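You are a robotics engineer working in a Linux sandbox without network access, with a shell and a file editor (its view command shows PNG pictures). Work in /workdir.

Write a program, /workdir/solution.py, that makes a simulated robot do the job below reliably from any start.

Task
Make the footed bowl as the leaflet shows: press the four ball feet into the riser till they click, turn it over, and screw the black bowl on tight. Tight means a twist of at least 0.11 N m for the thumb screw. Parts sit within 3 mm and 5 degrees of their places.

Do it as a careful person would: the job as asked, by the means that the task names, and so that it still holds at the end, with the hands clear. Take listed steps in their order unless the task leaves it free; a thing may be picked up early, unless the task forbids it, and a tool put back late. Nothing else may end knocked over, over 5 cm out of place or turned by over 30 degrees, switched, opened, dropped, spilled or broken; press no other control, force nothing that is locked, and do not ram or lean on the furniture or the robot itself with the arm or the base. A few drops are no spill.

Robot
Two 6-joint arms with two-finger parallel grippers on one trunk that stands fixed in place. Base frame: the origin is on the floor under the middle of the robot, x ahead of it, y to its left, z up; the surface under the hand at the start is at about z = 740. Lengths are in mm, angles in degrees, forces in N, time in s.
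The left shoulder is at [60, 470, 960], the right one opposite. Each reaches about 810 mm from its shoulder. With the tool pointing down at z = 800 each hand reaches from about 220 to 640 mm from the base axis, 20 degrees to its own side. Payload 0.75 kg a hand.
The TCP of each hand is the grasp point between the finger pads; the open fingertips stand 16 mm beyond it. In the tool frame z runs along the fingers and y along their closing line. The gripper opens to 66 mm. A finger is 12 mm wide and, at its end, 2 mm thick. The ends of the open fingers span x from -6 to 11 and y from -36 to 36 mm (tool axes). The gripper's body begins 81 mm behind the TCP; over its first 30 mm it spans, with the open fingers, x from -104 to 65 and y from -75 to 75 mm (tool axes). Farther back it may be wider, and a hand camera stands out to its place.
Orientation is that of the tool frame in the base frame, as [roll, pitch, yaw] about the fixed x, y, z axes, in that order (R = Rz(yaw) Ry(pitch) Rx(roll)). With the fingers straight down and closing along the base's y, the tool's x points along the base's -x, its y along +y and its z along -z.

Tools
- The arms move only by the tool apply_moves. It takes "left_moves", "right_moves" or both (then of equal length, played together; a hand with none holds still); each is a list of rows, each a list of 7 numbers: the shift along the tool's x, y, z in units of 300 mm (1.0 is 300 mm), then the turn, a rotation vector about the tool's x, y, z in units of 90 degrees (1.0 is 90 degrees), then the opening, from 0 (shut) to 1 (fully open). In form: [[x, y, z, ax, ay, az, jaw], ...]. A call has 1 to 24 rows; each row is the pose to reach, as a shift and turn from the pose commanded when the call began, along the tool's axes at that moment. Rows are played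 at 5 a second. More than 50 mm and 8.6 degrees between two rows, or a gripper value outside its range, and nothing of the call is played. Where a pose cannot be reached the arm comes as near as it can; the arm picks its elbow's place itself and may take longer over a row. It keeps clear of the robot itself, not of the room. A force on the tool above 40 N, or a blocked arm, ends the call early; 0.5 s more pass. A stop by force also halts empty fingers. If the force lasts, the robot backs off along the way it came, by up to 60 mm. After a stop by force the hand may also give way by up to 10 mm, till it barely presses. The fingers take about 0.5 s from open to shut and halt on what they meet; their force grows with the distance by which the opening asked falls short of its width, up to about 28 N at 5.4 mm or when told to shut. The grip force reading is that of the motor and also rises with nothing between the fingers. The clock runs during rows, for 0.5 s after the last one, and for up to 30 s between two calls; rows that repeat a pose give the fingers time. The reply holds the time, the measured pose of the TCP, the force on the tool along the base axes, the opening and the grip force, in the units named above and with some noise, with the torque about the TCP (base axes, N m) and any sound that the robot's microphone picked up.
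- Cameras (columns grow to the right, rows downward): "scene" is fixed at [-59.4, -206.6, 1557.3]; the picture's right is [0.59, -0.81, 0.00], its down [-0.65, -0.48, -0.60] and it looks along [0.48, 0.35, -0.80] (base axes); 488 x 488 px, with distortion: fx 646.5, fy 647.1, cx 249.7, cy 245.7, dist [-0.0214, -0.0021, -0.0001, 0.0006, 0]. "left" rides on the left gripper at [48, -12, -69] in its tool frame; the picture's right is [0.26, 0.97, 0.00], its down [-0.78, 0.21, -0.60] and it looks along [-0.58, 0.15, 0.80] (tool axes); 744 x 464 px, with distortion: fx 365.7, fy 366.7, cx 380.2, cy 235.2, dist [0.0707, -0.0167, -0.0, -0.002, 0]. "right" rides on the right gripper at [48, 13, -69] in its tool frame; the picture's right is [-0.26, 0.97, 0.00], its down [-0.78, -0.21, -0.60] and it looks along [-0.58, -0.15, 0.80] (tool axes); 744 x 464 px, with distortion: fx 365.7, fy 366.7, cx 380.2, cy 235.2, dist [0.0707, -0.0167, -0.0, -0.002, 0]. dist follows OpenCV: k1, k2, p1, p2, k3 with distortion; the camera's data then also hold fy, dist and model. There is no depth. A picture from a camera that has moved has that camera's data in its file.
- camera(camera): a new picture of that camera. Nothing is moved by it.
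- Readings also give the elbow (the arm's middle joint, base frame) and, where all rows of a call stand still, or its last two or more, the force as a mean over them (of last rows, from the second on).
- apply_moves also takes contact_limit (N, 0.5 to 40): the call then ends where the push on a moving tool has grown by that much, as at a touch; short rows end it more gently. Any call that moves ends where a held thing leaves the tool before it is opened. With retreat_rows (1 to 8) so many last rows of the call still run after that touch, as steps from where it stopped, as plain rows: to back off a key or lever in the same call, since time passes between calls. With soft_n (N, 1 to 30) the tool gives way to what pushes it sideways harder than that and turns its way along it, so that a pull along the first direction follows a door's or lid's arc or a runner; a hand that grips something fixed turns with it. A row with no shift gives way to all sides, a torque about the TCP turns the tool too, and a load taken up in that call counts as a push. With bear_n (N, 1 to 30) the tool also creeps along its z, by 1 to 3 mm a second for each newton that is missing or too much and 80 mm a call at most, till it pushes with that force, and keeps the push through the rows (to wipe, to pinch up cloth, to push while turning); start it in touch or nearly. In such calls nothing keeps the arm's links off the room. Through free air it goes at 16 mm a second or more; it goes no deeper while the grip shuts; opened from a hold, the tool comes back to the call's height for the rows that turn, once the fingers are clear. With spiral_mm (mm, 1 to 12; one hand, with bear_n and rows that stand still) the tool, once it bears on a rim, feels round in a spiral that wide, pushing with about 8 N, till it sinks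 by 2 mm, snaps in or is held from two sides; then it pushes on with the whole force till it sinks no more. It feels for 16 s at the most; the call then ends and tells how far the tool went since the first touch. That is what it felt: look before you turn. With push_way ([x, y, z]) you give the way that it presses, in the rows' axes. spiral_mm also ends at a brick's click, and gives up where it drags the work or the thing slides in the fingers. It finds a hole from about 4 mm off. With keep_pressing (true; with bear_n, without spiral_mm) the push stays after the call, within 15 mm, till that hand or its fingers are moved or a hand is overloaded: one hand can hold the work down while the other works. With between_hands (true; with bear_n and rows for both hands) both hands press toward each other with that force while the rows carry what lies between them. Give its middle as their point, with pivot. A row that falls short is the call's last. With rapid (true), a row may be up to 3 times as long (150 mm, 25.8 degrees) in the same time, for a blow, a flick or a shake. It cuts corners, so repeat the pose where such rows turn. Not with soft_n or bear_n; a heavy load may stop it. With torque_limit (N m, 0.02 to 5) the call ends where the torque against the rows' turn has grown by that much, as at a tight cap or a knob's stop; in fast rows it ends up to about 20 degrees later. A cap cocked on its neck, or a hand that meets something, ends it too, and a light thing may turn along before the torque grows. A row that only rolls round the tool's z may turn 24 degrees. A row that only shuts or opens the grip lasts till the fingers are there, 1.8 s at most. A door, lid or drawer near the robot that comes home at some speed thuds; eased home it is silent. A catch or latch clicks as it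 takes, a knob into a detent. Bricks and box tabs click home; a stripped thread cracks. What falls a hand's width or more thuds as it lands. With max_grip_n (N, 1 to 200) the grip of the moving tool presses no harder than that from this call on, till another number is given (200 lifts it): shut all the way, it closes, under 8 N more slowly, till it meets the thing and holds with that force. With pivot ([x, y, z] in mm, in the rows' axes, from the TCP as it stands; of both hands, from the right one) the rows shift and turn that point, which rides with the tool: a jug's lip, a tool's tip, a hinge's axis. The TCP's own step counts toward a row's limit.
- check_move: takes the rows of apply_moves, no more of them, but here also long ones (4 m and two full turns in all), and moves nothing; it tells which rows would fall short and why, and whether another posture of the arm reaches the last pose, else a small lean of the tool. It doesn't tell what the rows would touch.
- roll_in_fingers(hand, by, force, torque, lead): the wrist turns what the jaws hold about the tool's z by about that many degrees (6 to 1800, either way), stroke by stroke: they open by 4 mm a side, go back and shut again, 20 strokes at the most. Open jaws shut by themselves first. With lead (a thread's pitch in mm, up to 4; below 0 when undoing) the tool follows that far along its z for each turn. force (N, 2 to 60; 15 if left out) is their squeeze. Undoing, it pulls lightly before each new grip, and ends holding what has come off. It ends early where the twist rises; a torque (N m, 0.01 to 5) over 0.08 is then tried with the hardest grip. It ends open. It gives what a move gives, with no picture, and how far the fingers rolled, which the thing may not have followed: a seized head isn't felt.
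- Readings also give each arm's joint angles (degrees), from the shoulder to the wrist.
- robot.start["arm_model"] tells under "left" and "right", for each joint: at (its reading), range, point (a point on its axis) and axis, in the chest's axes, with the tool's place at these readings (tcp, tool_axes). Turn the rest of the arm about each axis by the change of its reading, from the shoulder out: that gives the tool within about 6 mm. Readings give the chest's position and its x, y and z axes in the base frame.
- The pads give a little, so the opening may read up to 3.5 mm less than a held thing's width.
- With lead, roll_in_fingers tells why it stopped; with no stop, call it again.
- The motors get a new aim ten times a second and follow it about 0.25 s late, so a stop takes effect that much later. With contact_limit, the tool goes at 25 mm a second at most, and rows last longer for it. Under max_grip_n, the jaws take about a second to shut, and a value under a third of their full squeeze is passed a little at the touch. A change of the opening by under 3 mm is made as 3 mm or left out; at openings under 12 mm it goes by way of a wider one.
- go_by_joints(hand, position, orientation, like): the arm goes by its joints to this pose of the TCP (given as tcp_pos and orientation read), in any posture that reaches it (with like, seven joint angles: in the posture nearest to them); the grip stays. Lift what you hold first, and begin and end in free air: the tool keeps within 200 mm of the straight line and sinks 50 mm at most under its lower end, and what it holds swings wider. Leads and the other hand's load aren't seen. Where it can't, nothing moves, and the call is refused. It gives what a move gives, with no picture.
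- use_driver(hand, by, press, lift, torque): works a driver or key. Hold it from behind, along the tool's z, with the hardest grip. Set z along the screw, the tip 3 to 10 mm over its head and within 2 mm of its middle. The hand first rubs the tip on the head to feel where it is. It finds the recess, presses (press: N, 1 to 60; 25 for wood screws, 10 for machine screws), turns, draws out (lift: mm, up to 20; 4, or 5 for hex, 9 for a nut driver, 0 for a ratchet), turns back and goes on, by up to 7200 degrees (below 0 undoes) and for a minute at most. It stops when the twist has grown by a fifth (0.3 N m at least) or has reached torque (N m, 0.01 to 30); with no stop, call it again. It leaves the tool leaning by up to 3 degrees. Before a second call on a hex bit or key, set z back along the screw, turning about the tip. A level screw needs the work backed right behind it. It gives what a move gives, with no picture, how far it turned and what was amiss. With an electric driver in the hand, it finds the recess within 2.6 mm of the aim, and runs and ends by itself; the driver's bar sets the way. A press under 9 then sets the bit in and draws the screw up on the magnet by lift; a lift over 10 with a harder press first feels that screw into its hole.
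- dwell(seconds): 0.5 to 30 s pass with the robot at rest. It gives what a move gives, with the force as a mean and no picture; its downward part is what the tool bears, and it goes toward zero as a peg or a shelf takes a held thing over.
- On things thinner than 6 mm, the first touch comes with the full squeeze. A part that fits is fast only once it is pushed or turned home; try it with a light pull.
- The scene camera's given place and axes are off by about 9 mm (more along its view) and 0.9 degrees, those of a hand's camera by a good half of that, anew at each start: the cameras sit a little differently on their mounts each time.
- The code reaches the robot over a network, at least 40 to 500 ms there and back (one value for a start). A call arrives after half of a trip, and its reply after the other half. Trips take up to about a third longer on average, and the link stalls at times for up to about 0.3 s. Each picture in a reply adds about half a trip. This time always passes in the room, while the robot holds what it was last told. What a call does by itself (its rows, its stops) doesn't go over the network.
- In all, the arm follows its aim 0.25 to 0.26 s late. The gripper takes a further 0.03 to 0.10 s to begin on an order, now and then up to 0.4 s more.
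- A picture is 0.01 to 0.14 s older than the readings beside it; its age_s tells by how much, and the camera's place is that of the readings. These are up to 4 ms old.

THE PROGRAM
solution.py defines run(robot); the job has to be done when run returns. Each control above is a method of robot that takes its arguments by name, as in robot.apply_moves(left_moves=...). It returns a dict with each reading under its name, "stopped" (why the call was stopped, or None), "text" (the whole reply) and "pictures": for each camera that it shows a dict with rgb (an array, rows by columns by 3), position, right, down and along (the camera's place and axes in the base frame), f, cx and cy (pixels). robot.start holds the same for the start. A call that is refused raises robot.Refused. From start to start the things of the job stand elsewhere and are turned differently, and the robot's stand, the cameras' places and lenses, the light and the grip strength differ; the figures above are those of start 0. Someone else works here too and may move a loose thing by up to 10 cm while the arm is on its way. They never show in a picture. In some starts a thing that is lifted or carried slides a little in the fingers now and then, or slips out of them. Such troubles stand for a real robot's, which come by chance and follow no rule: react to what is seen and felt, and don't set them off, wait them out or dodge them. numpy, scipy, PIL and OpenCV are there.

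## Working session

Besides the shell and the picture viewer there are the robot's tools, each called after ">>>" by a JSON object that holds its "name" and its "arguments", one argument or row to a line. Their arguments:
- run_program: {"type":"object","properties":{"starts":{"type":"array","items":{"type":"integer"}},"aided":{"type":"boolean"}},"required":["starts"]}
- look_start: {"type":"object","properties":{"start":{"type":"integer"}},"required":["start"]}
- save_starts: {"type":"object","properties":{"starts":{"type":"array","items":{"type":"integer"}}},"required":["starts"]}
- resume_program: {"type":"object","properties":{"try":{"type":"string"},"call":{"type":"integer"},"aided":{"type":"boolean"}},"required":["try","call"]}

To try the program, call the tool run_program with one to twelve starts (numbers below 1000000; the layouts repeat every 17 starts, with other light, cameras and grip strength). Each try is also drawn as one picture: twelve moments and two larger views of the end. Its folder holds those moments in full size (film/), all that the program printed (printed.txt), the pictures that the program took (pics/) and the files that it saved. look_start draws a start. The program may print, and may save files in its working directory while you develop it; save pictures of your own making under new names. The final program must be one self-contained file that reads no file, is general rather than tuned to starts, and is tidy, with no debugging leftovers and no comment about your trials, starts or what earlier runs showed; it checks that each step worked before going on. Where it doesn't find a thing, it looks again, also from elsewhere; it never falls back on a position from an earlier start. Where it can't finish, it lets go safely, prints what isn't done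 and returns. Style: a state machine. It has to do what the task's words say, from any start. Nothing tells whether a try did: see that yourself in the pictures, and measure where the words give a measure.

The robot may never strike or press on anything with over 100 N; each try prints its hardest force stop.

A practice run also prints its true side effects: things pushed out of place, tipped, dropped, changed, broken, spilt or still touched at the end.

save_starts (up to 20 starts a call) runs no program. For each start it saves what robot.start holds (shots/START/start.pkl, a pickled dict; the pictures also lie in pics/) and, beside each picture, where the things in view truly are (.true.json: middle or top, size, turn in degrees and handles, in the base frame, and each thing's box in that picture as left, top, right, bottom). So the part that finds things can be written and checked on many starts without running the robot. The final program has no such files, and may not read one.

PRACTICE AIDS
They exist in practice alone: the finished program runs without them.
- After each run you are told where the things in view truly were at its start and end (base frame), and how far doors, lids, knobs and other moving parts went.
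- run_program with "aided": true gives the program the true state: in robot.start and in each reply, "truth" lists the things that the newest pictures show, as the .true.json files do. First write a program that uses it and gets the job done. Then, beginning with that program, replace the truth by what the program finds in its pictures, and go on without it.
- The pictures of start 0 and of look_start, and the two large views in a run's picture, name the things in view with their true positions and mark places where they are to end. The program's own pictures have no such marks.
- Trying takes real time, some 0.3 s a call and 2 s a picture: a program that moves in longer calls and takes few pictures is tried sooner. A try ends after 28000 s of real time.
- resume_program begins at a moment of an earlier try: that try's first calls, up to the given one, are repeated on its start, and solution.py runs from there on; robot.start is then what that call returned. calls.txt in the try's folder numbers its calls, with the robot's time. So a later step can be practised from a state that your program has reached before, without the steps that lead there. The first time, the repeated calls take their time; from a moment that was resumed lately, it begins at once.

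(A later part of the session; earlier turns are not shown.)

```bash
cd /workdir; cat parts/32_riser.py parts/50_room.py
```

```text
# --------------------------------------------------------------------- riser

def redness(rgb):
    red, green = rgb[..., 0], rgb[..., 1]
    return (red - green) / (red + green + 20)


def level_grid(middle, reach, step):
    """Points of a level square grid round a point."""
    steps = np.arange(-reach, reach + step / 2, step)
    return middle + np.stack(np.meshgrid(steps, steps, [0.0]), -1).reshape(-1, 3)


def drum_outline(view, top, radius, height, count=48):
    """The outline of an upright cylinder with the middle of its top face at `top`, and its outward normals."""
    spokes = ring(UP, count)
    points = top[..., None, :] + radius * spokes
    wall = np.sum((view.pos - points) * spokes, -1) > 0
    return points - height * wall[..., None] * UP, spokes


def find_drum(views, places, likeness, radius, height, margin):
    """The one of these places for the top of an upright cylinder that suits the pictures best, and its score."""
    total, seen = np.zeros((len(places), 36)), np.zeros((len(places), 36))
    for view in views:
        image = likeness(view.soft)
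        points, spokes = drum_outline(view, places, radius, height, 36)
        inner, outer = view.project(points - margin * spokes), view.project(points + margin * spokes)
        shown = view.shows(inner) & view.shows(outer) & (length(points - view.pos) < 450)
        total += (sample(image, inner) - sample(image, outer)) * shown
        seen += shown
    scores = (total / np.maximum(seen, 1)).mean(1)
    return places[scores.argmax()], scores.max()


def find_riser(views, places):
    return find_drum(views, places, lambda rgb: np.clip(redness(rgb), -0.06, 0.06) / 0.12, RISER_R, RISER_H, 5)


def hole_edges(view, middle, radius, reach, count=16):
    """Where a dark hole's rim shows on the level face through `middle`, and which of these points are sound."""
    spokes = ring(UP, count)
    rim = view.project(middle + radius * spokes)
    normals = unit(view.project(middle + (radius + 0.1) * spokes) - rim)
    grey = np.sqrt(view.light[..., 0])
    edges, size = seek_edges(grey, rim, normals, reach * view.pixels_per_mm(middle) + 1)
    face = sample(grey, view.project(middle + (radius + 2.5) * spokes))
    return view.on_level(edges, middle[2]), view.shows(edges, 4) & (size > 0.03 * face)


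def fit_hole(view, guess, radius):
    """The middle of a dark hole in a level face, within 3 mm of a guess, or None."""
    middle = guess
    for reach in (2.5, 1.2):
        edges, sound = hole_edges(view, middle, radius, reach, 24)
        if sound.sum() < 13:
            return None
        fit = least_squares(lambda c: np.r_[length(edges[sound, :2] - c[:2]) - c[2], c[2] - radius],
                            [*middle[:2], radius], loss="cauchy", f_scale=0.2)
        middle = at_height(fit.x, guess[2])
    return middle if np.sum(np.abs(fit.fun) < 0.5) >= 12 and abs(fit.x[2] - radius) < 0.9 else None


def find_hole(view, guess, radius, slack):
    """The middle of a dark hole in a level face, within `slack` mm of a guess, or None."""
    places, grey = level_grid(guess, slack, 0.7), np.log(view.soft[..., 0] + 10)
    inner, outer = (sample(grey, view.project(places[:, None] + r * ring(UP, 12))) for r in (radius - 1.5, radius + 1.8))
    scores = np.percentile(outer - inner, 30, axis=1)
    return fit_hole(view, places[scores.argmax()], radius) if scores.max() > 0.1 else None


def socket_places(top, heading):
    return top[..., None, :] + SOCKET_RING * level(heading + np.arange(4) * 90.0)


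def fit_riser(view, guess, slack=12.0):
    """The middle of the riser's top face from its outline, or None."""
    top, score = find_riser([view], level_grid(guess, slack, 3.0))
    if score < 0.25:
        return None
    for reach in (5.0, 2.0):
        points, spokes = drum_outline(view, top, RISER_R, RISER_H, 72)
        points[:, 2] += np.where(points[:, 2] < top[2], RISER_CHAMFER, -RISER_CHAMFER)
        outline = view.project(points)
        way = unit(view.project(points + np.cross(UP, spokes)) - outline)
        normals = np.c_[-way[:, 1], way[:, 0]]
        normals *= np.sign(np.sum(normals * (view.project(points + spokes) - outline), 1))[:, None]
        edges, size = seek_edges(view.light[..., 1] - view.light[..., 0], outline, normals,
                                 reach * view.pixels_per_mm(top) + 1)
        usable = view.shows(edges, 4) & (size > 1.0)
        if usable.sum() < 24:
            return None
        fit = least_squares(lambda s: np.sum((view.project(points + [*s, 0]) - edges) * normals, 1)[usable],
                            np.zeros(2), loss="cauchy", f_scale=0.7)
        top = top + [*fit.x, 0]
    return top if np.sum(np.abs(fit.fun) < 1.5) >= 24 else None


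def find_insert(view, guess, slack):
    """The middle of the standing riser's top face from the dark hole of its insert, or None."""
    hole = find_hole(view, guess - INSERT_DEPTH * UP, INSERT_R, slack)
    return None if hole is None else hole + INSERT_DEPTH * UP


def balls_on(view, top):
    """The middles of the balls that lie or sit on the riser's upper face."""
    spots = [(view.on_level(pixel, top[2] + BALL_R), radius) for pixel, radius in gold_spots(view)]
    return [ball for ball, radius in spots if span(ball, top) < RISER_R and radius > 9 * view.pixels_per_mm(ball)]


def socket_heading(view, top):
    """The heading from the riser's middle to a socket, from the holes and the balls on its face, or None."""
    headings = np.arange(0, 90, 0.5)
    middles = socket_places(top, headings[:, None])[:, :, None]

    def contrast(image, centres, spokes, radii):
        inner, outer = (view.project(centres + radius * spokes) for radius in radii)
        return ((sample(image, inner) - sample(image, outer)) * view.shows(outer)).mean(2)

    holes = -contrast(np.log(view.soft[..., 0] + 10), middles, ring(UP, 12), (3.0, 6.5))
    balls = 3 * contrast(goldness(view.soft), middles + SEATED * UP, ring(top - view.pos, 12), (10.5, 14.0))
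    scores = ndimage.gaussian_filter1d(np.clip(np.maximum(holes, balls), 0, 1.2).sum(1), 2, mode="wrap")
    return headings[scores.argmax()] if scores.max() > 1.0 else None


# ---------------------------------------------------------------------- room

FINGER_BALLS = np.array([[1, 1, 13.5, 2.5], [6.5, 1, 13.5, 2.5], [-2, 2.5, 3, 3.5], [7, 2.5, 3, 3.5],
                         [-7, 5, -10, 5], [10, 5, -10, 5], [-12, 9, -25, 8], [14, 9, -25, 8], [1, 14, -25, 8],
                         [-14, 14, -45, 12], [16, 14, -45, 12], [-14, 14, -60, 12], [16, 14, -60, 12]])
BODY_BALLS = np.array([[x, y, -81, 13] for x in (-19, 19) for y in np.linspace(-64, 64, 7)]
                      + [[54, y, z, 9] for y in (-17, 0, 17) for z in (-75, -90)]
                      + [[x, y, z, 10] for x in (-107, -88, -69) for y in (-19, 0, 19) for z in (-99, -121)]
                      + [[0, 0, z, 42] for z in (-125, -160, -200)])


class Room:
    """What stands on the table, for keeping clear of it."""

    CELL, CORNER, SHAPE = 2.5, np.array([100.0, -520.0]), (260, 470)
    MAT_WIDTH, LEAFLET_LEAN, LEAFLET_TOP, CLUTTER_TOP = 535.0, 36.0, 1020.0, 768.0
    STAND_FRONT, STAND_TOP, OUTSIDE_TOP = 190.0, 840.0, 810.0

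    def __init__(self):
        rows, cols = np.indices(self.SHAPE)
        self.cells = np.dstack([self.CORNER[0] + self.CELL * rows, self.CORNER[1] + self.CELL * cols,
                                np.full(self.SHAPE, MAT_Z)])
        self.bare, self.shown = np.zeros(self.SHAPE, bool), np.zeros(self.SHAPE, bool)
        self.mat_near, self.mat_middle, self.leaflet_foot = 200.0, 150.0, 540.0
        self.to_clutter = np.zeros(self.SHAPE)
        self.things = {}

    def cells_in(self, views):
        """The cells that some pictures show, and those of them that one shows as bare mat."""
        shown, bare = np.zeros(self.SHAPE, bool), np.zeros(self.SHAPE, bool)
        for view in views:
            pixels = view.project(self.cells)
            here = view.shows(pixels) & (length(self.cells - view.pos) < 2.2 * (view.pos[2] - MAT_Z))
            shown |= here
            bare |= here & (sample(mat_mask(view).astype(np.float32), pixels) > 0.5)
        return shown, bare

    def take_in(self, views):
        shown, bare = self.cells_in(views)
        self.shown |= shown
        self.bare |= bare
        self.update()

    def offset_of(self, views):
        """The shift by whole squares of the grid that lays the edges in these pictures on those seen before."""
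        def edges(shown, bare):
            inner = ndimage.binary_erosion(shown, iterations=4)
            return np.array(np.gradient(ndimage.gaussian_filter(bare.astype(float), 1.2))) * inner

        old, new = edges(self.shown, self.bare), edges(*self.cells_in(views))

        def match(squares):
            moved = np.roll(new, np.multiply(squares, round(GRID_PITCH / self.CELL)), (1, 2))
            return np.prod(np.maximum(np.sum(old * moved, (1, 2)), 1))

        print("match", sorted((-int(match((i, j))), i, j) for i in range(-4, 5) for j in range(-4, 5))[:3])  #dev
        second, best = sorted(((i, j) for i in range(-4, 5) for j in range(-4, 5)), key=match)[-2:]
        return GRID_PITCH * np.array(best) if match(best) > 1.6 * match(second) else None

    def find_mat(self):
        """Place the mat, and the leaflet that stands on it, by the largest patch of cells seen bare."""
        patches = ndimage.label(self.bare)[0]
        mat = patches == np.bincount(patches.ravel(), self.bare.ravel()).argmax()
        xs, ys = self.cells[:, 0, 0], self.cells[0, :, 1]
        window = np.ones(round(self.MAT_WIDTH / self.CELL))
        middle = ys[np.convolve(np.minimum(mat.sum(0), 40), window, "same").argmax()]
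        wide = xs[mat[:, np.abs(ys - middle) < 180].sum(1) > 30]
        if not 100 < len(wide) < 200:
            raise Setback("the mat was not made out")
        self.mat_near, self.mat_middle, self.leaflet_foot = wide[0], middle, wide[-1] + self.CELL
        self.update()

    def update(self):
        clutter = (self.inside_mat(self.cells) > 8) & ~ndimage.binary_closing(self.bare)
        self.to_clutter = ndimage.distance_transform_edt(~clutter) * self.CELL

    def clear_round(self, point, radius):
        self.bare |= span(self.cells, point) < radius
        self.update()

    def inside_mat(self, points):
        """How far points lie inside the mat's near and side edges."""
        return np.minimum(points[..., 0] - self.mat_near, self.MAT_WIDTH / 2 - np.abs(points[..., 1] - self.mat_middle))

    def to_leaflet(self, points):
        x, y, z = np.moveaxis(points, -1, 0)
        lean = np.radians(self.LEAFLET_LEAN)
        face = (self.leaflet_foot - x) * np.cos(lean) + (z - MAT_Z) * np.sin(lean)
        return np.maximum.reduce([face, np.abs(y - self.mat_middle) - 220, z - self.LEAFLET_TOP])

    def hides(self, eye, point):
        """Whether the leaflet stands between an eye and a point."""
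        return self.to_leaflet(np.linspace(eye, point, 12)).min() < 0

    def within_work(self, points):
        near = np.minimum(*(span(points, shoulder) for shoulder in SHOULDER.values()))
        return ((points[..., 0] > self.STAND_FRONT) & (np.abs(points[..., 1]) < 520) & (near < 700)
                & (self.to_leaflet(points) > 5))

    def floor(self, point):
        """The height of what a small thing at this place rests on."""
        if "riser" in self.things and span(point, self.things["riser"][0]) < RISER_R:
            return self.things["riser"][2]
        return MAT_Z if self.inside_mat(point) > -6 else TABLE_Z

    def to_things(self, points, skip=()):
        """The distance of points from everything that stands on the table."""
        index = np.clip(((points[..., :2] - self.CORNER) / self.CELL).round().astype(int), 0, np.array(self.SHAPE) - 1)
        z = points[..., 2]
        gaps = [self.to_leaflet(points) - 6,
                np.maximum(self.MAT_WIDTH / 2 + 150 - np.abs(points[..., 1] - self.mat_middle), z - self.OUTSIDE_TOP),
                np.maximum(self.to_clutter[index[..., 0], index[..., 1]] - 2, z - self.CLUTTER_TOP)]
        for name, (centre, radius, top) in self.things.items():
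            if name not in skip:
                gaps.append(np.maximum(span(points, centre) - radius, z - top))
        return np.minimum.reduce(gaps)

    def gap(self, arm, q, opening=None, skip=(), load=None):
        """The least distance of the hand, and of balls that stand for its load, from the room."""
        tcp, axes = arm.cal.tool(q)
        finger = FINGER_BALLS + [0, (arm.width if opening is None else opening) / 2, 0, 0]
        balls = np.vstack([finger, finger * [1, -1, 1, 1], BODY_BALLS] + ([] if load is None else [load]))
        points = tcp + balls[:, :3] @ axes.T
        floor = points[:, 2] - np.where(self.inside_mat(points) > -5, MAT_Z, TABLE_Z)
        floor += np.where(balls[:, 3] < 4, 2 * (floor - balls[:, 3]), 0)     # fingertips may work close to it
        rotation, shift = arm.cal.frame(arm.cal.x)
        stand = np.maximum((points - shift) @ rotation[:, 0] - self.STAND_FRONT, points[:, 2] - self.STAND_TOP)
        return (np.minimum.reduce([self.to_things(points, skip), floor, stand]) - balls[:, 3]).min()


def strain(q):
    """A cost for postures near a joint's limit, the stretched arm or the straight wrist."""
    margin = np.minimum(q - JOINT_LOW, JOINT_HIGH - q)
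    return np.sum(np.maximum(1 - margin / 15, 0) ** 2) * 4 + 6 * max(1 - abs(q[4]) / 25, 0) ** 2


def line_path(arm, start, *poses):
    """Joint angles along straight ways from a posture through (TCP, axes) poses, or None."""
    path = [start]
    for tcp, axes in poses:
        p, r = arm.cal.tool(path[-1])
        twist = turn_of(axes @ r.T)
        parts = int(max(length(tcp - p) / 12, length(twist) / 4)) + 1
        for share in np.arange(1, parts + 1) / parts:
            options = arm.cal.postures(p + share * (tcp - p), turn(share * twist) @ r, JOINT_RESERVE)
            q = min(options, key=lambda o: np.abs(o - path[-1]).max(), default=None)
            if q is None or np.abs(q - path[-1]).max() > 30:
                return None
            path.append(q)
    return path[1:]


def free_path(room, arm, start, goal, **hand):
    """A way through joint space from one posture to another that keeps clear of the room, or None."""
    def raised(q, up):
        tcp, axes = arm.cal.tool(q)
        return [q] + (up and line_path(arm, q, (tcp + up * UP, axes)) or [])

    ends = room.gap(arm, start, **hand), room.gap(arm, goal, **hand)
    best, widest = None, min(*ends, 8.0) - 2
    for up, rise, fold in ((0, 0, 0), (0, 8, 0), (0, 16, 4), (50, 0, 0), (0, 25, 10), (50, 16, 4), (0, 35, 15),
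                           (110, 0, 0), (110, 16, 4), (50, 35, 15), (0, 50, 20), (110, 50, 20)):
        out, back = raised(start, up), raised(goal, up)[::-1]
        lifted = np.clip(np.array([out[-1], back[0]]) + [0, -rise, fold, 0, 0, 0], JOINT_LOW + 1, JOINT_HIGH - 1)
        corners = [*out, *lifted, *back]
        path = np.vstack([np.linspace(a, b, int(np.abs((b - a) * [1, 1, 1, 0.5, 0.5, 0.5]).max() / 1.5) + 2)[1:]
                          for a, b in zip(corners, corners[1:])])
        excused = np.minimum(*(gap - 2 + 1.5 * np.abs(path - q).max(1) for gap, q in zip(ends, (start, goal))))
        gaps = np.array([room.gap(arm, q, **hand) for q in path])
        narrowest = gaps[gaps < excused].min(initial=35.0)
        if narrowest > widest:
            best, widest = list(path), narrowest
        if widest >= 35:
            break
    return best


@dataclass
class Reach:
    """The tool's axes at a piece of work, and the posture from which the way in to it is free."""
    cost: float
    axes: np.ndarray
    standoff: np.ndarray
    gap: float


def best_reach(room, arm, point, grip_at, choices, rise=0.0, back=0.0, margin=8.0, **hand):
    """The best of (tool axes, cost) choices for bringing a point of the tool to a place, or None.

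    The way in comes along the tool's z for `back` mm, then straight down for `rise` mm.
    """
    now, options = arm.q, []
    for axes, cost in choices:
        tcp = point - axes @ grip_at
        options += [(cost + strain(q) + np.abs(q - now).max() / 400, q, tcp, axes)
                    for q in arm.cal.postures(tcp, axes)]
    best = None
    for cost, q, tcp, axes in sorted(options, key=lambda o: o[0]):
        if best and cost >= best.cost:
            break
        gap = room.gap(arm, q, **hand)
        cost += 3 * max(1 - gap / margin, 0) ** 2
        if gap < 0 or (best and cost >= best.cost):
            continue
        way_out = line_path(arm, q, (tcp + rise * UP, axes), (tcp + rise * UP - back * axes[:, 2], axes))
        if way_out and min(room.gap(arm, w, **hand) for w in way_out) > min(gap, 5) - 1:
            cost += strain(way_out[-1]) / 2
            if not best or cost < best.cost:
                best = Reach(cost, axes, way_out[-1], gap)
    return best
```

```bash
cd /workdir; sed -n 1,470p parts/60_job.py
```

```text
# ------------------------------------------------------------------- the job

BALL_GRIP = np.array([4.0, 0.0, 9.0])           # where a ball sits between the fingers
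WALL_GRIP = np.array([4.0, 0.0, 7.0])           # where the fingers hold the bowl's wall
WALL_SPOT, WALL_SLOPE = np.array([65.0, 0.0, -9.0]), 13.0       # that spot from the rim's middle; the wall's slope
BOWL_DROOP = rot_x(4.0)                         # how the held bowl hangs by its weight
HEAD_GRIP = np.array([3.0, 0.0, 7.0])           # where the middle of the screw's head sits
TWIST_GRIP = np.array([0.5, 0.0, 4.0])          # the same, on the wrist's axis, for turning it
BALL_PRESS = np.array([3.8, 0.0, 26.5])         # where a ball lies under fingertips that are 12 mm apart
PAST_BOWL = unit([-0.42, -0.40, 1.02])          # the way in which the camera sees past a held bowl
SIGHT_GAP = np.array([13.0, 0.0, 16.0])         # the camera sees best past this point between the fingertips
LEVEL_GRIPS = [(tool_axes(heading, lean, roll), lean) for heading in range(0, 360, 15)
               for lean in (0, 12, 24, 36, 45) for roll in (0, 180) if lean or not roll]
FIRST_LOOKS = [(380, 130, 1000, 0, -10), (300, 100, 990, -10, -12), (400, 200, 960, -80, 10),
               (450, 150, 990, 0, 0), (400, 150, 960, 70, 0), (330, 60, 940, -45, 15)]

# The held ball's way while the riser is tipped over its rim, and the open fingers' way out from under it:
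# distance ahead of the riser's new place, height over the mat, lean of the hand.
TIP_ONTO_RIM = [(64, 120, 55), (62, 97, 57)]
TIP_OVER = [(46, 91, 58), (28, 84, 59)]
TIP_DOWN = [(5, 76, 60), (-28, 50, 65)]
SLIP_OUT = [(-62, 30, 60), (-82, 36, 56), (-100, 80, 45)]
STROKE = 270.0
TIGHT_TWIST = 0.165             # N m over the wrist's own friction; leaves a margin over the 0.11 asked for
RISER_PARTS = ["riser"] + [("fitted", k) for k in range(4)]


class State(Enum):
    SURVEY = auto()
    CHECK_RISER = auto()
    TAKE_FOOT = auto()
    LAY_FOOT = auto()
    FIT_FOOT = auto()
    PRESS_FEET = auto()
    TURN_OVER = auto()
    CHECK_TOP = auto()
    TAKE_BOWL = auto()
    SET_BOWL = auto()
    CHECK_BOWL = auto()
    TAKE_SCREW = auto()
    SET_SCREW = auto()
    TIGHTEN = auto()
    FINISH = auto()
    RECOVER = auto()
    DONE = auto()


@dataclass
class Hold:
    """What a hand holds: its middle and its pointing way in the tool's frame, and how it was taken."""
    arm: Arm
    name: str
    centre: np.ndarray
    way: np.ndarray
    width: float = 0.0
    home: np.ndarray = None

    @property
    def load(self):
        """Balls (x, y, z, radius) that bound the thing."""
        if self.name == "bowl":
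            balls = turned_points(self.centre, -self.way, [(52, 14), (24, 36)], 10)
            return np.c_[balls, np.full(len(balls), 16)]
        return np.array([[*self.centre, HEAD_R], [*(self.tip - 4 * self.way), PIN_R]])

    @property
    def tip(self):
        """The middle of the end that goes into its place."""
        return self.centre + {"screw": SCREW_H - HEAD_H / 2, "bowl": BOWL_H}.get(self.name, PIN_END) * self.way

    def upright(self, step):
        """Choices of the tool's axes with which the thing points straight down."""
        return [(rot_z(heading) @ swing(self.way, -UP), 0) for heading in range(0, 360, step)]


class Job:
    """The state machine: each state is the method of its name, and returns the next state."""

    def __init__(self, robot):
        readings = dict(robot.start)
        self.robot, self.room = robot, Room()
        self.left, self.right = Arm(robot, "left", readings), Arm(robot, "right", readings)
        self.parked = set()
        self.held = None
        self.surveys = self.setbacks = self.retakes = 0
        self.feet, self.mishaps, self.laid = [], [], []
        self.riser, self.heading, self.filled = None, 0.0, np.zeros(4, bool)
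        self.clicked = []
        self.tipped = self.turned = self.bowl_on = self.screw_in = self.tight = False
        self.insert_offset = np.zeros(3)

    # ---- moving and looking

    def travel(self, arm, goal, pace=40.0, **hand):
        """Bring an arm to a posture through free air, with the other arm out of the way."""
        self.park(self.right if arm is self.left else self.left)
        self.parked.discard(arm.side)
        self.move(arm, goal, pace, **hand)

    def move(self, arm, goal, pace, **hand):
        if self.held and self.held.arm is arm:
            hand["load"] = self.held.load
        path = free_path(self.room, arm, arm.q, goal, **hand)
        if path is None:
            raise Setback("no free way for the %s arm" % arm.side)
        arm.follow(path, pace)

    def park(self, arm):
        if arm.side not in self.parked:
            self.move(arm, self.lookout(arm, 380, 470, 1040, 0, 0), 40.0)
            self.parked.add(arm.side)

    @staticmethod
    def lookout(arm, x, y, z, heading, lean):
        """The posture for a pose given as the left arm's, mirrored for the right one, or None."""
        s = -HANDED[arm.side]
        options = postures(arm.side, np.array([x, s * y, z], float), tool_axes(s * heading, lean))
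        return min((q for q in options if strain(q) < 2), key=lambda q: abs(q[3]), default=None)

    def look_at(self, arm, point, distance, unlike=None):
        """A picture of a place from that far off; if an earlier one is given, from another side."""
        sight = unit(SIGHT_GAP - arm.cal.mount)
        choices = [(axes, angle_between(axes @ sight, -UP) / 40 + lean / 60) for axes, lean in LEVEL_GRIPS if lean < 40]
        if unlike:
            choices = [(axes, cost + max(35 - angle_between(axes @ sight, point - unlike.pos), 0) / 5)
                       for axes, cost in choices]
        reach = best_reach(self.room, arm, point, arm.cal.mount + distance * sight, choices,
                           margin=20, opening=FULL_OPEN)
        if reach is None:
            raise Setback("no place to look from")
        arm.opening = FULL_OPEN
        self.travel(arm, reach.standoff, opening=FULL_OPEN)
        view = arm.look()
        self.room.take_in([view])
        self.notice_bowl(view)
        return view

    def notice_bowl(self, view):
        """Keep track of the bowl, in case it has been moved."""
        if "bowl" in self.room.things:
            old = self.room.things["bowl"][0]
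            places = level_grid(old, 120, 8.0)
            rim, score = find_bowl([view], places[self.room.to_leaflet(places) > 40])
            if score > 0.45 and span(rim, old) > 20:
                print("bowl moved", old, rim, score)  #dev
                self.note_bowl(rim)

    def note_bowl(self, rim):
        tilted = self.room.inside_mat(rim) < 25
        self.room.things["bowl"] = (rim, BOWL_R + 5, rim[2] + (20 if tilted else 2))

    def note_riser(self, top):
        self.riser = top
        self.room.clear_round(top, RISER_R + 6)
        self.room.things["riser"] = (top, RISER_R, top[2])
        for k, socket in enumerate(socket_places(top, self.heading)):
            self.room.things.pop(("fitted", k), None)
            if self.filled[k] and not self.turned:
                self.room.things["fitted", k] = (socket, BALL_R, socket[2] + SEATED + BALL_R)

    def note_feet(self, feet):
        self.feet = feet
        for k in range(12):
            self.room.things.pop(("foot", k), None)
        for k, centre in enumerate(feet[:12]):
            self.room.things["foot", k] = (centre, BALL_R + 1, centre[2] + BALL_R)

    # ---- finding everything

    def survey(self):
        """Look over the whole table with both hands, place everything on it, and see how far the job is."""
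        room, views = self.room, []
        wanted = np.full(room.SHAPE, 2.0)
        self.surveys += 1
        for arm in (self.left, self.right):
            own = self.sweep(arm, wanted)
            if not arm.cal.settled:
                self.settle(arm, own)
            room.take_in(own)
            room.find_mat()
            arm.cal.border = room.mat_middle - room.MAT_WIDTH / 2 - 60
            views += own
        room.shown, room.bare = room.cells_in(views)
        room.find_mat()
        places = room.cells[::2, ::2].reshape(-1, 3)
        places = places[room.within_work(places)]
        heights = [MAT_Z + BOWL_H, BOWL_ON_RISER][:1 + self.turned]
        rim, score = max((find_bowl(views, places[::2] + (z - MAT_Z) * UP) for z in heights), key=lambda o: o[1])
        print("bowl", rim, score)  #dev
        self.bowl_on = bool(score > 0.4 and rim[2] > STANDING_TOP + HEAD_R)
        if score > 0.4:
            self.note_bowl(rim)
        if self.bowl_on:
            top = at_height(rim, STANDING_TOP)
        else:
            places, heights = places[room.inside_mat(places) > 20], [MAT_Z + RISER_H, STANDING_TOP][:1 + self.tipped]
            top, score = max((find_riser(views, places + (z - MAT_Z) * UP) for z in heights), key=lambda o: o[1])
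            print("riser", top, score)  #dev
            if score < 0.4:
                raise Setback("the riser was not seen")
        self.turned = bool(top[2] > MAT_Z + RISER_H + SEATED)
        self.note_riser(top)
        gold = gold_things(views, room, [at_height(top, SCREW_SET - HEAD_H / 2)] if self.screw_in else [])
        gold = [p for p in gold if span(p, top) > RISER_R + 5]
        print("gold", *gold)  #dev
        self.note_feet([p for p in gold if p[2] < SCREW_TOP - HEAD_H])
        for head in [p for p in gold if p[2] > SCREW_TOP - HEAD_H][:1]:
            room.things["screw"] = (at_height(head, SCREW_TOP), HEAD_R + 2, SCREW_TOP)
        return State.CHECK_BOWL if self.bowl_on else State.CHECK_TOP if self.turned else State.CHECK_RISER

    def sweep(self, arm, wanted):
        """Pictures from above, each chosen to show the most of what is still wanted on the arm's side."""
        arm.opening, views = FULL_OPEN, []
        if arm.cal.settled:
            arm.cal.loosen()
        else:
            arm.cal = Calibration(arm.side, arm.cal.mount, arm.cal.aim)
            for q in self.first_looks(arm):
                self.travel(arm, q)
                views.append(arm.look())
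        cells, wanted = self.room.cells[::8, ::8], wanted[::8, ::8]
        work = self.room.within_work(cells - [60, 0, 0] * np.array(not self.left.cal.settled))
        work &= (span(cells, SHOULDER[arm.side]) < 640) & (cells[..., 0] > 220) & (np.abs(cells[..., 1]) < 440)
        for view in views:
            wanted -= arm.would_show(view.q, cells)
        options = [(q, arm.would_show(q, cells)) for q in self.lookouts(arm)]

        def worth(option):
            q, seen = option
            novel = min([length(arm.cal.camera(q)[0] - view.pos) / 60 for view in views] + [1])
            return np.sum(np.maximum(wanted, 0) ** 2 * work * seen) * novel / (1 + np.abs(q - arm.q).max() / 500)

        while len(views) < 12 and worth(best := max(options, key=worth)) > 20:
            self.travel(arm, best[0])
            views.append(arm.look())
            wanted -= best[1]
        print(arm.side, len(views), "views", sum(v.on_grid for v in views), "on grid", arm.cal.finger_fits, "unseen", np.sum((wanted > 1) * work), np.sum((wanted > 0) * work))  #dev
        return views

    def lookouts(self, arm):
        """Postures well above the table, other ones at each survey."""
        slip = 27 * ((self.surveys - 1) % 3)
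        options = [self.lookout(arm, x + slip, y + slip, 990, heading, lean) for x in (270, 350, 430)
                   for y in range(-70, 480, 90) for heading in range(-90, 91, 45) for lean in (-15, 0, 15)]
        return [q for q in options if q is not None and self.room.gap(arm, q) > 40]

    def first_looks(self, arm):
        """Varied postures that show the mat's grid; the right arm goes by what the left one has seen."""
        if arm is self.left:
            slip = 25 * ((self.surveys - 1) % 3)
            options = [self.lookout(arm, x, y + slip, *rest) for x, y, *rest in FIRST_LOOKS]
            return [q for q in options if q is not None]
        frame = slice(arm.cal.HEADING, arm.cal.ORIGIN.stop)
        arm.cal.x[frame], arm.cal.border = self.left.cal.x[frame], self.left.cal.border
        cells = self.room.cells[::8, ::8]
        bare = self.room.bare[::8, ::8] & (self.room.inside_mat(cells) > 0)
        options = [(np.sum(arm.would_show(q, cells) * bare / length(cells - arm.cal.camera(q)[0]) ** 3), q)
                   for q in self.lookouts(arm)]
        chosen = []
        for _ in range(6):
            chosen.append(max(options, key=lambda o: o[0] * min([length(o[1] - q) for q in chosen] + [60]))[1])
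        return chosen[:1] + sorted(chosen[1:], key=lambda q: q[5])

    def settle(self, arm, views):
        """Fix an arm's frame to the mat's grid, the right arm's to the same square as the left's."""
        for view in views:
            arm.place(view)
        if sum(view.on_grid for view in views) < 3:
            raise Setback("the mat's grid was not made out")
        for view in views:
            view.pos, view.axes = arm.cal.camera(view.q)
        offset = self.room.offset_of(views) if arm is self.right else np.zeros(2)
        if offset is None:
            raise Setback("the two hands' pictures were not matched")
        arm.cal.x[arm.cal.ORIGIN] -= offset
        arm.cal.settled = True
        for view in views:
            arm.place(view)

    # ---- the feet

    def check_riser(self):
        """Measure the riser and see which of its sockets are filled."""
        view = self.look_at(self.left, self.riser, 225)
        top = fit_riser(view, self.riser)
        if top is None:
            raise Setback("the riser is not where it was")
        bore = fit_hole(view, top, BORE_R)
        top = top if bore is None else bore
        heading = socket_heading(view, top)
        if heading is None:
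            raise Setback("the riser's sockets were not made out")
        sockets = socket_places(top, heading)
        strays = [ball for ball in balls_on(view, top) if span(sockets, ball).min() > 7]
        self.heading = heading
        self.filled = np.array([has_ball(view, socket + SEATED * UP) and all(span(socket, ball) > 12 for ball in strays)
                                for socket in sockets])
        self.note_riser(top)
        self.note_feet([foot for foot in self.feet if span(foot, top) > RISER_R] + strays)
        print("riser", top, heading, self.filled, bore is not None, strays)  #dev
        if self.filled.sum() > len(self.clicked):
            return State.PRESS_FEET
        return State.TURN_OVER if self.filled.all() else State.TAKE_FOOT

    def fitting_grasp(self, centre, way, skip=()):
        """The left hand's grasp of a lying foot from behind, with which it can be fitted at once, or None."""
        tilt = angle_between(way, -UP)
        choices = [(tool_axes(bearing(way), lean, 180), (tilt - lean - 45) / 8)
                   for lean in range(12, 41, 2) if 38 < tilt - lean < 57]
        reach = best_reach(self.room, self.left, centre, BALL_GRIP, choices, back=55, opening=40, skip=skip)
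        return reach if reach and reach.gap > 2 and reach.cost < 5 else None

    def carrying_grasp(self, centre, way, skip):
        """The arm and the best grasp by which to lay a foot anew."""
        choices = [(axes, lean / 40 + 3 * (way @ axes[:, 1]) ** 2 + max(angle_between(way, axes[:, 2]) - 125, 0) / 8)
                   for axes, lean in LEVEL_GRIPS if abs(way @ axes[:, 1]) < 0.65]
        options = [(arm, best_reach(self.room, arm, centre, BALL_GRIP, choices, back=55, opening=40, skip=skip))
                   for arm in (self.left, self.right)]
        options = [(arm, reach) for arm, reach in options if reach]
        if not options:
            raise Setback("a foot lies where no hand can take it")
        return min(options, key=lambda o: o[1].cost + 0.7 * (o[0] is self.right))

    def sight_foot(self, view, guess):
        """The middle of the lying foot that a picture shows near a place."""
        spots = [view.on_level(pixel, guess[2]) for pixel, _ in gold_spots(view)]
        spot = min(spots, key=lambda p: span(p, guess), default=None)
        centre = None if spot is None or span(spot, guess) > 18 else fit_ball(view, spot)
        if centre is None:
            raise Setback("a foot is not where it was")
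        return view.on_level(view.project(centre), self.room.floor(centre) + BALL_R)

    def take_foot(self):
        """Pick up the next loose foot, to fit it if it lies well and else to lay it anew."""
        if not self.feet:
            raise Setback("no loose foot was seen")
        index = min(range(len(self.feet)), key=lambda k: span(self.feet[k], SHOULDER["left"])
                    + 500 * sum(span(self.feet[k], place) < 20 for place in self.mishaps))
        centre, name = self.feet[index], ("foot", index)
        self.mishaps.append(centre)
        arm = self.left if span(centre, SHOULDER["left"]) < max(span(centre, SHOULDER["right"]), 620) else self.right
        sights = []
        for _ in range(2):
            view = self.look_at(arm, centre, 165, unlike=sights[0][0] if sights else None)
            centre = self.sight_foot(view, centre)
            sights.append((view, centre))
        way, score = find_pin(sights, resting_ways())
        self.room.things[name] = (centre, BALL_R + 1, centre[2] + BALL_R)
        self.room.clear_round(centre, BALL_R + 4)
        self.room.clear_round(centre + 17 * way, PIN_R + 5)
        reach = self.fitting_grasp(centre, way, [name]) if centre[2] > MAT_Z + BALL_R - 1 else None
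        fitting = reach is not None
        arm, reach = (self.left, reach) if fitting else self.carrying_grasp(centre, way, [name])
        print("foot", centre, "tilt %.0f heading %.0f score %.1f" % (angle_between(way, -UP), bearing(way), score), arm.side, "fit" if fitting else "carry", "lean %.0f gap %.1f cost %.1f" % (angle_between(reach.axes[:, 2], -UP), reach.gap, reach.cost))  #dev
        self.grasp_foot(arm, reach, centre, way)
        self.mishaps.pop()
        self.note_feet(self.feet[:index] + self.feet[index + 1:])
        if fitting and self.measure_pin(arm.look()):
            return State.FIT_FOOT
        return State.LAY_FOOT

    def grasp_foot(self, arm, reach, centre, way):
        arm.opening = 40
        self.travel(arm, reach.standoff, opening=40)
        centre = self.sight_foot(arm.look(), centre)
        axes = reach.axes
        arm.glide(centre - axes @ (BALL_GRIP + [0, 0, 18]), axes, 12)
        centre = self.sight_foot(arm.look(), centre)
        self.close_in(arm, axes, BALL_GRIP, centre)
        self.grasp(Hold(arm, "foot", BALL_GRIP, way @ arm.pose()[1]), 20, 25.5)
        view = arm.look()
        tcp, axes = view.tool
        seen = fit_ball(view, centre)
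        if seen is not None:
            self.held.centre = (view.on_level(view.project(seen), centre[2]) - tcp) @ axes
        print("   held at", self.held.centre, arm.width, seen is not None)  #dev
        arm.shift(50 * UP)

    def grasp(self, hold, least, most):
        hold.arm.shut_on(hold.name, least, most)
        self.held, hold.width, hold.home = hold, hold.arm.width, hold.arm.q

    def close_in(self, arm, axes, point, target):
        """Bring a point of the tool exactly to a place near by."""
        arm.glide(target - axes @ point, axes, 8)
        goal = arm.goal
        for _ in range(2):
            miss = target - arm.where(point)
            if length(miss) < 1.2:
                break
            tcp, now = arm.pose()
            goal = goal + 0.8 * (arm.line_to((tcp + miss, now))[-1] - arm.q)
            arm.step(goal)

    def measure_pin(self, view, pale=True):
        """See how the held foot's pin points; true if it can be fitted so."""
        held = self.held
        tcp, axes = view.tool
        seen = fit_ball(view, tcp + axes @ held.centre)
        if seen is None:
            return False
        ways = np.array([axes @ rot_x(side) @ rot_y(lean) @ UP for lean in range(15, 75, 3) for side in range(-21, 22, 3)])
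        way, score = find_pin([(view, seen)], ways, pale, None if pale else axes @ held.way)
        held.centre = (view.pos + unit(seen - view.pos) * length(tcp + axes @ held.centre - view.pos) - tcp) @ axes
        if score > 0.5:
            held.way = way @ axes
        print("   in hand", held.centre, (seen - tcp) @ axes, "alpha %.1f side %.1f score %.1f" % (angle_between(held.way, UP), np.degrees(np.arcsin(held.way[1])), score))  #dev
        return score > 0.5 and angle_between(held.way, UP) < 61 and abs(held.way[1]) < 0.2

    def laying_choices(self, heading):
        """Choices of the tool's axes with which the held foot's pin points along a heading, best nearly at rest."""
        pin = self.held.way
        side = unit(np.cross(pin, np.cross([0, 1.0, 0], pin)))
        in_hand = np.array([np.cross(side, pin), side, pin])
        choices = [(rot_z(heading) @ rot_y(180 - tilt) @ rot_z(roll + half) @ in_hand, (tilt - 74) / 12 + abs(roll) / 50)
                   for tilt in (74, 84, 96, 110, 125) for roll in (-25, 0, 25) for half in (0, 180)]
        return [(axes, cost + lean / 60) for axes, cost in choices if (lean := angle_between(axes[:, 2], -UP)) < 47]

    def lay_foot(self):
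        """Lay the held foot on a free part of the mat so that the left hand can take it for fitting."""
        room, held = self.room, self.held
        arm, here = held.arm, held.arm.where(held.centre)
        spots = room.cells[::12, ::12].reshape(-1, 3) + BALL_R * UP
        spots = spots[(room.inside_mat(spots) > 30) & (room.to_things(spots - 20 * UP) > 42) & room.within_work(spots)]
        costs = (span(spots, here) / 300 + np.maximum(span(spots, SHOULDER["left"]) - 530, 0) / 40
                 + np.maximum(span(spots, SHOULDER[arm.side]) - 560, 0) / 50
                 + sum(1.0 * (span(spots, place) < 40) for place in self.laid))
        best = None
        for cost, spot in sorted(zip(costs, spots), key=lambda o: o[0])[:40]:
            if best and cost > best[0] - 1:
                break
            headings = bearing(spot - SHOULDER["left"]) + np.arange(-90, 91, 15)
            grasps = [self.fitting_grasp(spot, rot_z(heading) @ rot_y(100) @ UP) for heading in headings]
            choices = [(axes, extra + max(grasp.cost for grasp in grasps[k:k + 3]) / 3)
                       for k, heading in enumerate(headings[1:-1]) if all(grasps[k:k + 3])
                       for axes, extra in self.laying_choices(heading)]
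            reach = best_reach(room, arm, spot, held.centre, choices, rise=45, opening=36)
            if reach and (not best or cost + reach.cost < best[0]):
                best = cost + reach.cost, spot, reach
        if best is None:
            raise Setback("no free place for a foot")
        _, spot, reach = best
        print("   lay at", spot, "cost %.1f lean %.0f tilt %.0f heading %.0f" % (best[0], angle_between(reach.axes[:, 2], -UP), angle_between(reach.axes @ held.way, -UP), bearing(reach.axes @ held.way)))  #dev
        self.travel(arm, reach.standoff, 25.0)
        self.notice_bowl(arm.look())
        self.close_in(arm, reach.axes, held.centre, spot + 0.5 * UP)
        self.let_go(36)
        self.note_feet(self.feet + [spot])
        self.laid.append(spot)
        return State.TAKE_FOOT

    def let_go(self, opening):
        """Open the holding hand and draw it back along its fingers."""
        arm, self.held = self.held.arm, None
        arm.grip(opening, 3)
        arm.back_off(45, [-arm.pose()[1][:, 2], UP])

    def fit_foot(self):
        """Set the held foot's pin into an empty socket and press it till it clicks."""
        room, held = self.room, self.held
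        arm, options = held.arm, []
        for socket in socket_places(self.riser, self.heading)[~self.filled]:
            reach = best_reach(room, arm, socket + SEATED * UP, held.centre, held.upright(10),
                               rise=25, back=35, opening=32, skip=["riser"])
            if reach:
                options.append((reach.cost - span(socket, SHOULDER[arm.side]) / 20, socket, reach))
        if not options:
            raise Setback("no socket can be reached with this foot")
        _, socket, reach = min(options, key=lambda o: o[0])
```

```bash
cd /workdir; sed -n 471,760p parts/60_job.py
```

```text
        self.travel(arm, reach.standoff, 25.0)
        socket, axes = find_hole(arm.look(), socket, SOCKET_R, 8.0), reach.axes
        print("   socket", socket, "gap %.1f cost %.1f" % (reach.gap, reach.cost))  #dev
        if socket is None:
            raise Setback("the socket is not where it was")
        arm.clicked = False
        for attempt in range(8):
            arm.glide(socket + 14 * UP - axes @ held.tip, axes, 6)
            view = arm.look()
            seen = find_hole(view, socket, SOCKET_R, 8.0)
            socket = socket if seen is None else seen
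            self.measure_pin(view, pale=False)
            if abs(held.way[1]) > 0.3:
                raise Setback("the foot has turned in the fingers")
            axes = swing(axes @ held.way, -UP) @ axes
            arm.glide(socket + 9 * UP - axes @ held.tip, axes, 6)
            tip = Feeler(arm, axes, held.tip)
            if tip.feel_in(socket + 0.6 * np.sqrt(attempt) * level(137.5 * attempt), 6.2):
                break
            arm.shift(10 * UP, 6)
        else:
            raise Setback("the socket was not found")
        self.press_home(arm, tip.goal_for(at_height(socket, tip.place()[2] - 1)), held.centre)
        if arm.clicked:
            self.clicked.append(socket)
        self.let_go(34)
        self.laid = []
        return State.CHECK_RISER

    @staticmethod
    def press_home(arm, goal, point):
        """Press down harder and harder till a click is heard, and ease off."""
        for push in range(6, 61, 3):
            if arm.clicked or arm.reading("wrist_force")[2] > 33:
                break
            arm.step(goal, push, point)
        print("   pushed", push, arm.clicked, arm.reading("wrist_force"), arm.where(point))  #dev
        arm.step(goal)

    def press_feet(self):
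        """Press with the fingertips on the feet that were not heard to click."""
        arm = self.left
        for k in np.flatnonzero(self.filled):
            socket = socket_places(self.riser, self.heading)[k]
            if any(span(socket, place) < 15 for place in self.clicked):
                continue
            choices = [(axes, lean / 10) for axes, lean in LEVEL_GRIPS if lean < 30]
            ball = socket + SEATED * UP
            reach = best_reach(self.room, arm, ball, BALL_PRESS, choices, rise=30, opening=12, skip=[("fitted", k)])
            if reach is None:
                raise Setback("a foot cannot be reached to press it")
            arm.opening = 12
            self.travel(arm, reach.standoff, opening=12)
            self.close_in(arm, reach.axes, BALL_PRESS, ball + 4 * UP)
            self.close_in(arm, reach.axes, BALL_PRESS, ball + UP)
            arm.clicked = False
            self.press_home(arm, arm.goal, BALL_PRESS)
            self.clicked.append(socket)
            arm.grip(34)
            arm.shift(30 * UP)
        self.clicked = list(socket_places(self.riser, self.heading)[self.filled])
        return State.CHECK_RISER

    # ---- turning the riser over

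    @staticmethod
    def ball_poses(place, heading, keys):
        """Tool poses that hold a ball at (distance ahead, height, lean) keys."""
        return [(at_height(place, MAT_Z + height) + ahead * level(heading) - tool_axes(heading, lean) @ BALL_GRIP,
                 tool_axes(heading, lean)) for ahead, height, lean in keys]

    def landings(self):
        """Free places for the turned riser with their costs, the best first: both hands are to work there."""
        room = self.room
        spots = level_grid(at_height(self.riser, MAT_Z + 5), 180, 20.0)
        space = room.to_things(spots - 60 * UP, RISER_PARTS)
        costs = (span(spots, self.riser) / 150 + np.maximum(span(spots, SHOULDER["left"]) - 490, 0) / 25
                 + np.maximum(95 - space, 0) / 15 + np.maximum(115 - room.to_leaflet(spots), 0) / 15)
        if "screw" in room.things and span(room.things["screw"][0], SHOULDER["left"]) > 640:
            costs += np.maximum(span(spots, SHOULDER["right"]) - 630, 0) / 20
        free = (space > RISER_R + 12) & (room.inside_mat(spots) > RISER_R + 20)
        return sorted(zip(costs[free], spots[free]), key=lambda o: o[0])

    def tipping_ways(self, arm, place):
        """The (cost, heading, first posture) of the ways in which an arm can tip the riser onto a place."""
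        room, ways = self.room, []
        for heading in range(-180, 180, 15):
            track = place + np.outer([30, 75], level(heading))
            if (room.to_things(track - 15 * UP, RISER_PARTS) < [RISER_R + 5, 35]).any() or room.inside_mat(track[1]) < 25:
                continue
            poses = self.ball_poses(place, heading, TIP_ONTO_RIM + TIP_OVER + TIP_DOWN + SLIP_OUT)
            lowest = [q for q in arm.cal.postures(*poses[-3]) if room.gap(arm, q, 34, RISER_PARTS) > 2]
            for first in arm.cal.postures(*poses[0]) if lowest else []:
                path = line_path(arm, first, *poses)
                gap = min(room.gap(arm, q, 34, RISER_PARTS) for q in path) if path else 0
                if gap > 2:
                    ways.append((max(strain(q) for q in path) + 2 * max(1 - gap / 8, 0), heading, first))
        return sorted(ways, key=lambda way: way[0])

    def lifting_way(self, arm, place, heading, first):
        """The best ball to lift the riser by: cost, ball, its grasp, and the poses on to where the tipping begins."""
        best = None
        for k, socket in enumerate(socket_places(self.riser, self.heading)):
            outward, ball = self.heading + 90 * k, socket + SEATED * UP
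            swerve = (heading - outward + 180) % 360 - 180
            for lean in (-25, -12, 0, 12):
                reach = best_reach(self.room, arm, ball, BALL_GRIP, [(tool_axes(outward, lean), (lean + 25) / 30)],
                                   back=45, opening=36, skip=["riser", ("fitted", k)])
                if reach is None:
                    continue
                start, end = ball - 25 * level(outward), place + TIP_ONTO_RIM[0][0] * level(heading)
                poses = self.ball_poses(start, outward, [(12, 80, lean), (0, 122, max(lean, 0))])
                for share in np.linspace(0.2, 1, 5):
                    poses += self.ball_poses(start + share * (end - start), outward + share * swerve,
                                             [(0, 122, share * TIP_ONTO_RIM[0][2])])
                path = line_path(arm, reach.standoff, (ball - reach.axes @ BALL_GRIP, reach.axes), *poses)
                if path and np.abs(path[-1] - first).max() < 20:
                    cost = reach.cost + max(strain(q) for q in path) + abs(swerve) / 90
                    if not best or cost < best[0]:
                        best = cost, ball, reach, poses
        return best

    def turn_over(self):
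        """Lift the riser by a ball, stand it on its rim, and tip it over onto its feet."""
        arm, best = self.left, None
        for cost, place in self.landings()[:40]:
            if best and cost > best[0] - 1.5:
                break
            for extra, heading, first in self.tipping_ways(arm, place)[:3]:
                lift = self.lifting_way(arm, place, heading, first)
                if lift and (not best or cost + extra + lift[0] < best[0]):
                    best = cost + extra + lift[0], place, heading, *lift[1:]
        if best is None:
            raise Setback("no room to turn the riser over")
        _, place, heading, ball, reach, poses = best
        print("   tip onto", place, heading, "cost %.1f" % best[0], "ball", ball, "lean %.0f" % angle_between(reach.axes[:, 2], -UP))  #dev
        arm.opening = 36
        self.travel(arm, reach.standoff, opening=36)
        view = arm.look()
        seen = fit_ball(view, ball)
        if seen is None:
            raise Setback("the riser is not where it was")
        ball = view.on_level(view.project(seen), ball[2])
        arm.glide(ball - reach.axes @ (BALL_GRIP + [0, 0, 15]), reach.axes, 10)
        self.close_in(arm, reach.axes, BALL_GRIP, ball)
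        self.grasp(Hold(arm, "riser", BALL_GRIP, UP), 20, 25.5)
        self.tipped = True
        self.probe(arm, "gripped")  #dev
        arm.follow(arm.line_to(*poses), 10)
        self.probe(arm, "hanging")  #dev
        arm.follow(arm.line_to(*self.ball_poses(place, heading, TIP_ONTO_RIM)), 6)
        self.probe(arm, "on rim")  #dev
        arm.follow(arm.line_to(*self.ball_poses(place, heading, TIP_OVER)), 6, push=3.0)
        self.probe(arm, "over")  #dev
        arm.follow(arm.line_to(*self.ball_poses(place, heading, TIP_DOWN)), 6)
        self.probe(arm, "down")  #dev
        self.held = None
        arm.grip(34, 3)
        self.probe(arm, "open")  #dev
        arm.follow(arm.line_to(*self.ball_poses(place, heading, SLIP_OUT)), 6)
        self.probe(arm, "out")  #dev
        self.turned = True
        self.note_riser(at_height(place, STANDING_TOP))
        return State.CHECK_TOP

    def check_top(self):
        """See that the riser stands on its feet, and measure it."""
        view = self.look_at(self.left, self.riser, 225)
        top = fit_riser(view, self.riser, 45.0)
        if top is None or balls_on(view, top - 11 * UP):
            raise Setback("the riser does not stand on its feet")
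        self.note_riser(top)
        print("top", top, find_insert(view, top, 6.0))  #dev
        return State.TAKE_BOWL

    # ---- the bowl

    def sight_bowl(self):
        """The middle of the bowl's rim and its axis, from two sides; also sees whether the screw is in it."""
        if "bowl" not in self.room.things:
            raise Setback("the bowl was not seen")
        views = [self.look_at(self.left, self.room.things["bowl"][0], 215)]
        views.append(self.look_at(self.left, self.room.things["bowl"][0], 215, unlike=views[0]))
        rim, axis, share = fit_bowl(views, self.room.things["bowl"][0], UP, 14.0, 15.0)
        print("bowl", rim, axis * 57.3, share * 100)  #dev
        if share < 0.5:
            raise Setback("the bowl is not where it was")
        self.screw_in = self.bowl_on and has_head(views, rim - (BOWL_ON_RISER - SCREW_SET + 3) * axis)
        holes = [(view, find_bowl_hole(view, rim - BOWL_FLOOR * axis, axis, 5.0)) for view in views]
        holes = [(view, view.project(hole)) for view, hole in holes if hole is not None and not self.screw_in]
        if holes:
            rim, axis, _ = fit_bowl(views, rim, axis, 4.0, 5.0, more=lambda top, way: np.tile(np.concatenate(
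                [view.project(top - BOWL_FLOOR * way) - pixel for view, pixel in holes]), 4))
        print("    ", rim, axis * 57.3, len(holes), self.screw_in)  #dev
        self.note_bowl(rim)
        return rim, axis

    def take_bowl(self):
        """Pick the bowl up by its wall."""
        arm, best = self.left, None
        rim, axis = self.sight_bowl()
        for lean in (0, 10, 20, 30):
            grasp = rot_y(WALL_SLOPE) @ tool_axes(90, lean)
            hold = Hold(arm, "bowl", WALL_GRIP - WALL_SPOT @ grasp, -UP @ grasp)
            choices = [(swing(UP, axis) @ rot_z(heading) @ grasp, abs(lean - 10) / 12) for heading in range(0, 360, 15)]
            reach = best_reach(self.room, arm, rim, hold.centre, choices, back=50, margin=20, opening=28, skip=["bowl"])
            onward = reach and self.seating_reach(hold)
            if onward and (not best or reach.cost + onward.cost < best[0]):
                best = reach.cost + onward.cost, reach, hold
        if best is None:
            raise Setback("the bowl stands where the hand cannot take it")
        _, reach, hold = best
        print("   grasp cost %.1f" % best[0], reach.axes[:, 2], hold.centre)  #dev
        arm.opening = 28
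        self.travel(arm, reach.standoff, opening=28)
        rim, _, share = fit_bowl([arm.look()], rim, axis, 6.0, 1.0)
        print("   again", rim, share * 100)  #dev
        if share < 0.4:
            raise Setback("the bowl is not where it was")
        arm.glide(rim - reach.axes @ (hold.centre + [0, 0, 20]), reach.axes, 10)
        self.close_in(arm, reach.axes, hold.centre, rim)
        self.grasp(hold, 0.5, 9)
        self.bowl_on = False
        del self.room.things["bowl"]
        tcp, axes = arm.pose()
        hold.centre, hold.way = WALL_GRIP + BOWL_DROOP @ (hold.centre - WALL_GRIP) - [0, 2, 0], BOWL_DROOP @ hold.way
        arm.glide(tcp + 70 * UP, swing(axes @ hold.way, -UP) @ axes, 8)
        return State.SET_BOWL

    def seating_reach(self, hold):
        return best_reach(self.room, hold.arm, self.riser, hold.tip, hold.upright(15), rise=40, margin=20,
                          opening=28, skip=["riser", "bowl"], load=hold.load)

    def measure_bowl(self, usual):
        """See how the bowl sits in the hand."""
        held = self.held
        held.centre, held.way = fit_held_bowl(held.arm.look(), *usual) or (held.centre, held.way)
        print("   in hand", held.centre, held.way * 57.3, "foot", held.tip, held.arm.width)  #dev

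    def sight_riser_past_bowl(self):
        held = self.held
        arm = held.arm
        reach = best_reach(self.room, arm, self.riser, arm.cal.mount + 225 * PAST_BOWL, held.upright(15),
                           margin=20, opening=28, load=held.load)
        if reach is None:
            raise Setback("no place to look at the riser from")
        self.travel(arm, reach.standoff, 15.0)
        top = find_insert(arm.look(), self.riser, 25.0)
        print("   riser", top, "was", self.riser)  #dev
        if top is None:
            raise Setback("the riser is not where it was")
        self.note_riser(top)

    def set_bowl(self):
        """Dip the near edge of the held bowl's foot into the riser's seat, draw it to the seat's wall, and lower the rest."""
        held = self.held
        arm, usual = held.arm, (held.centre, held.way)
        self.sight_riser_past_bowl()
        self.measure_bowl(usual)
        reach = self.seating_reach(held)
        if reach is None:
            raise Setback("the bowl cannot be brought to the riser")
        self.travel(arm, reach.standoff, 15.0)
        draw = level(bearing(reach.axes @ (WALL_GRIP - held.centre)))

        def pose(height, along, tilt):
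            """The tool's pose with the foot's near edge that far over the riser and along from its seated place."""
            way = unit(-UP - np.tan(np.radians(tilt)) * draw)
            axes = swing(reach.axes @ held.way, way) @ reach.axes
            foot = self.riser + height * UP + (FOOT_R + along) * draw - FOOT_R * swing(-UP, way) @ draw
            return foot - axes @ held.tip, axes

        for height in (20, 7):
            self.measure_bowl(usual)
            tcp, axes = pose(height, -8, 8)
            self.close_in(arm, axes, held.tip, tcp + axes @ held.tip)
        self.probe(arm, "over", ("black bowl", "round riser"), held.tip)  #dev
        for key in ((-4.5, -8, 8), (-4.5, 9, 8), (-3.5, 9, 3)):
            arm.glide(*pose(*key), 3)
            self.probe(arm, "seat", ("black bowl", "round riser"), held.tip)  #dev
        self.let_go(26)
        self.bowl_on, self.insert_offset = True, -2 * draw
        self.note_riser(self.riser + 5 * draw)
        self.note_bowl(at_height(self.riser, BOWL_ON_RISER))
        return State.CHECK_BOWL

    def check_bowl(self):
        """See that the bowl sits level in the seat."""
        rim, axis = self.sight_bowl()
        if rim[2] < BOWL_ON_RISER - 15:
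```

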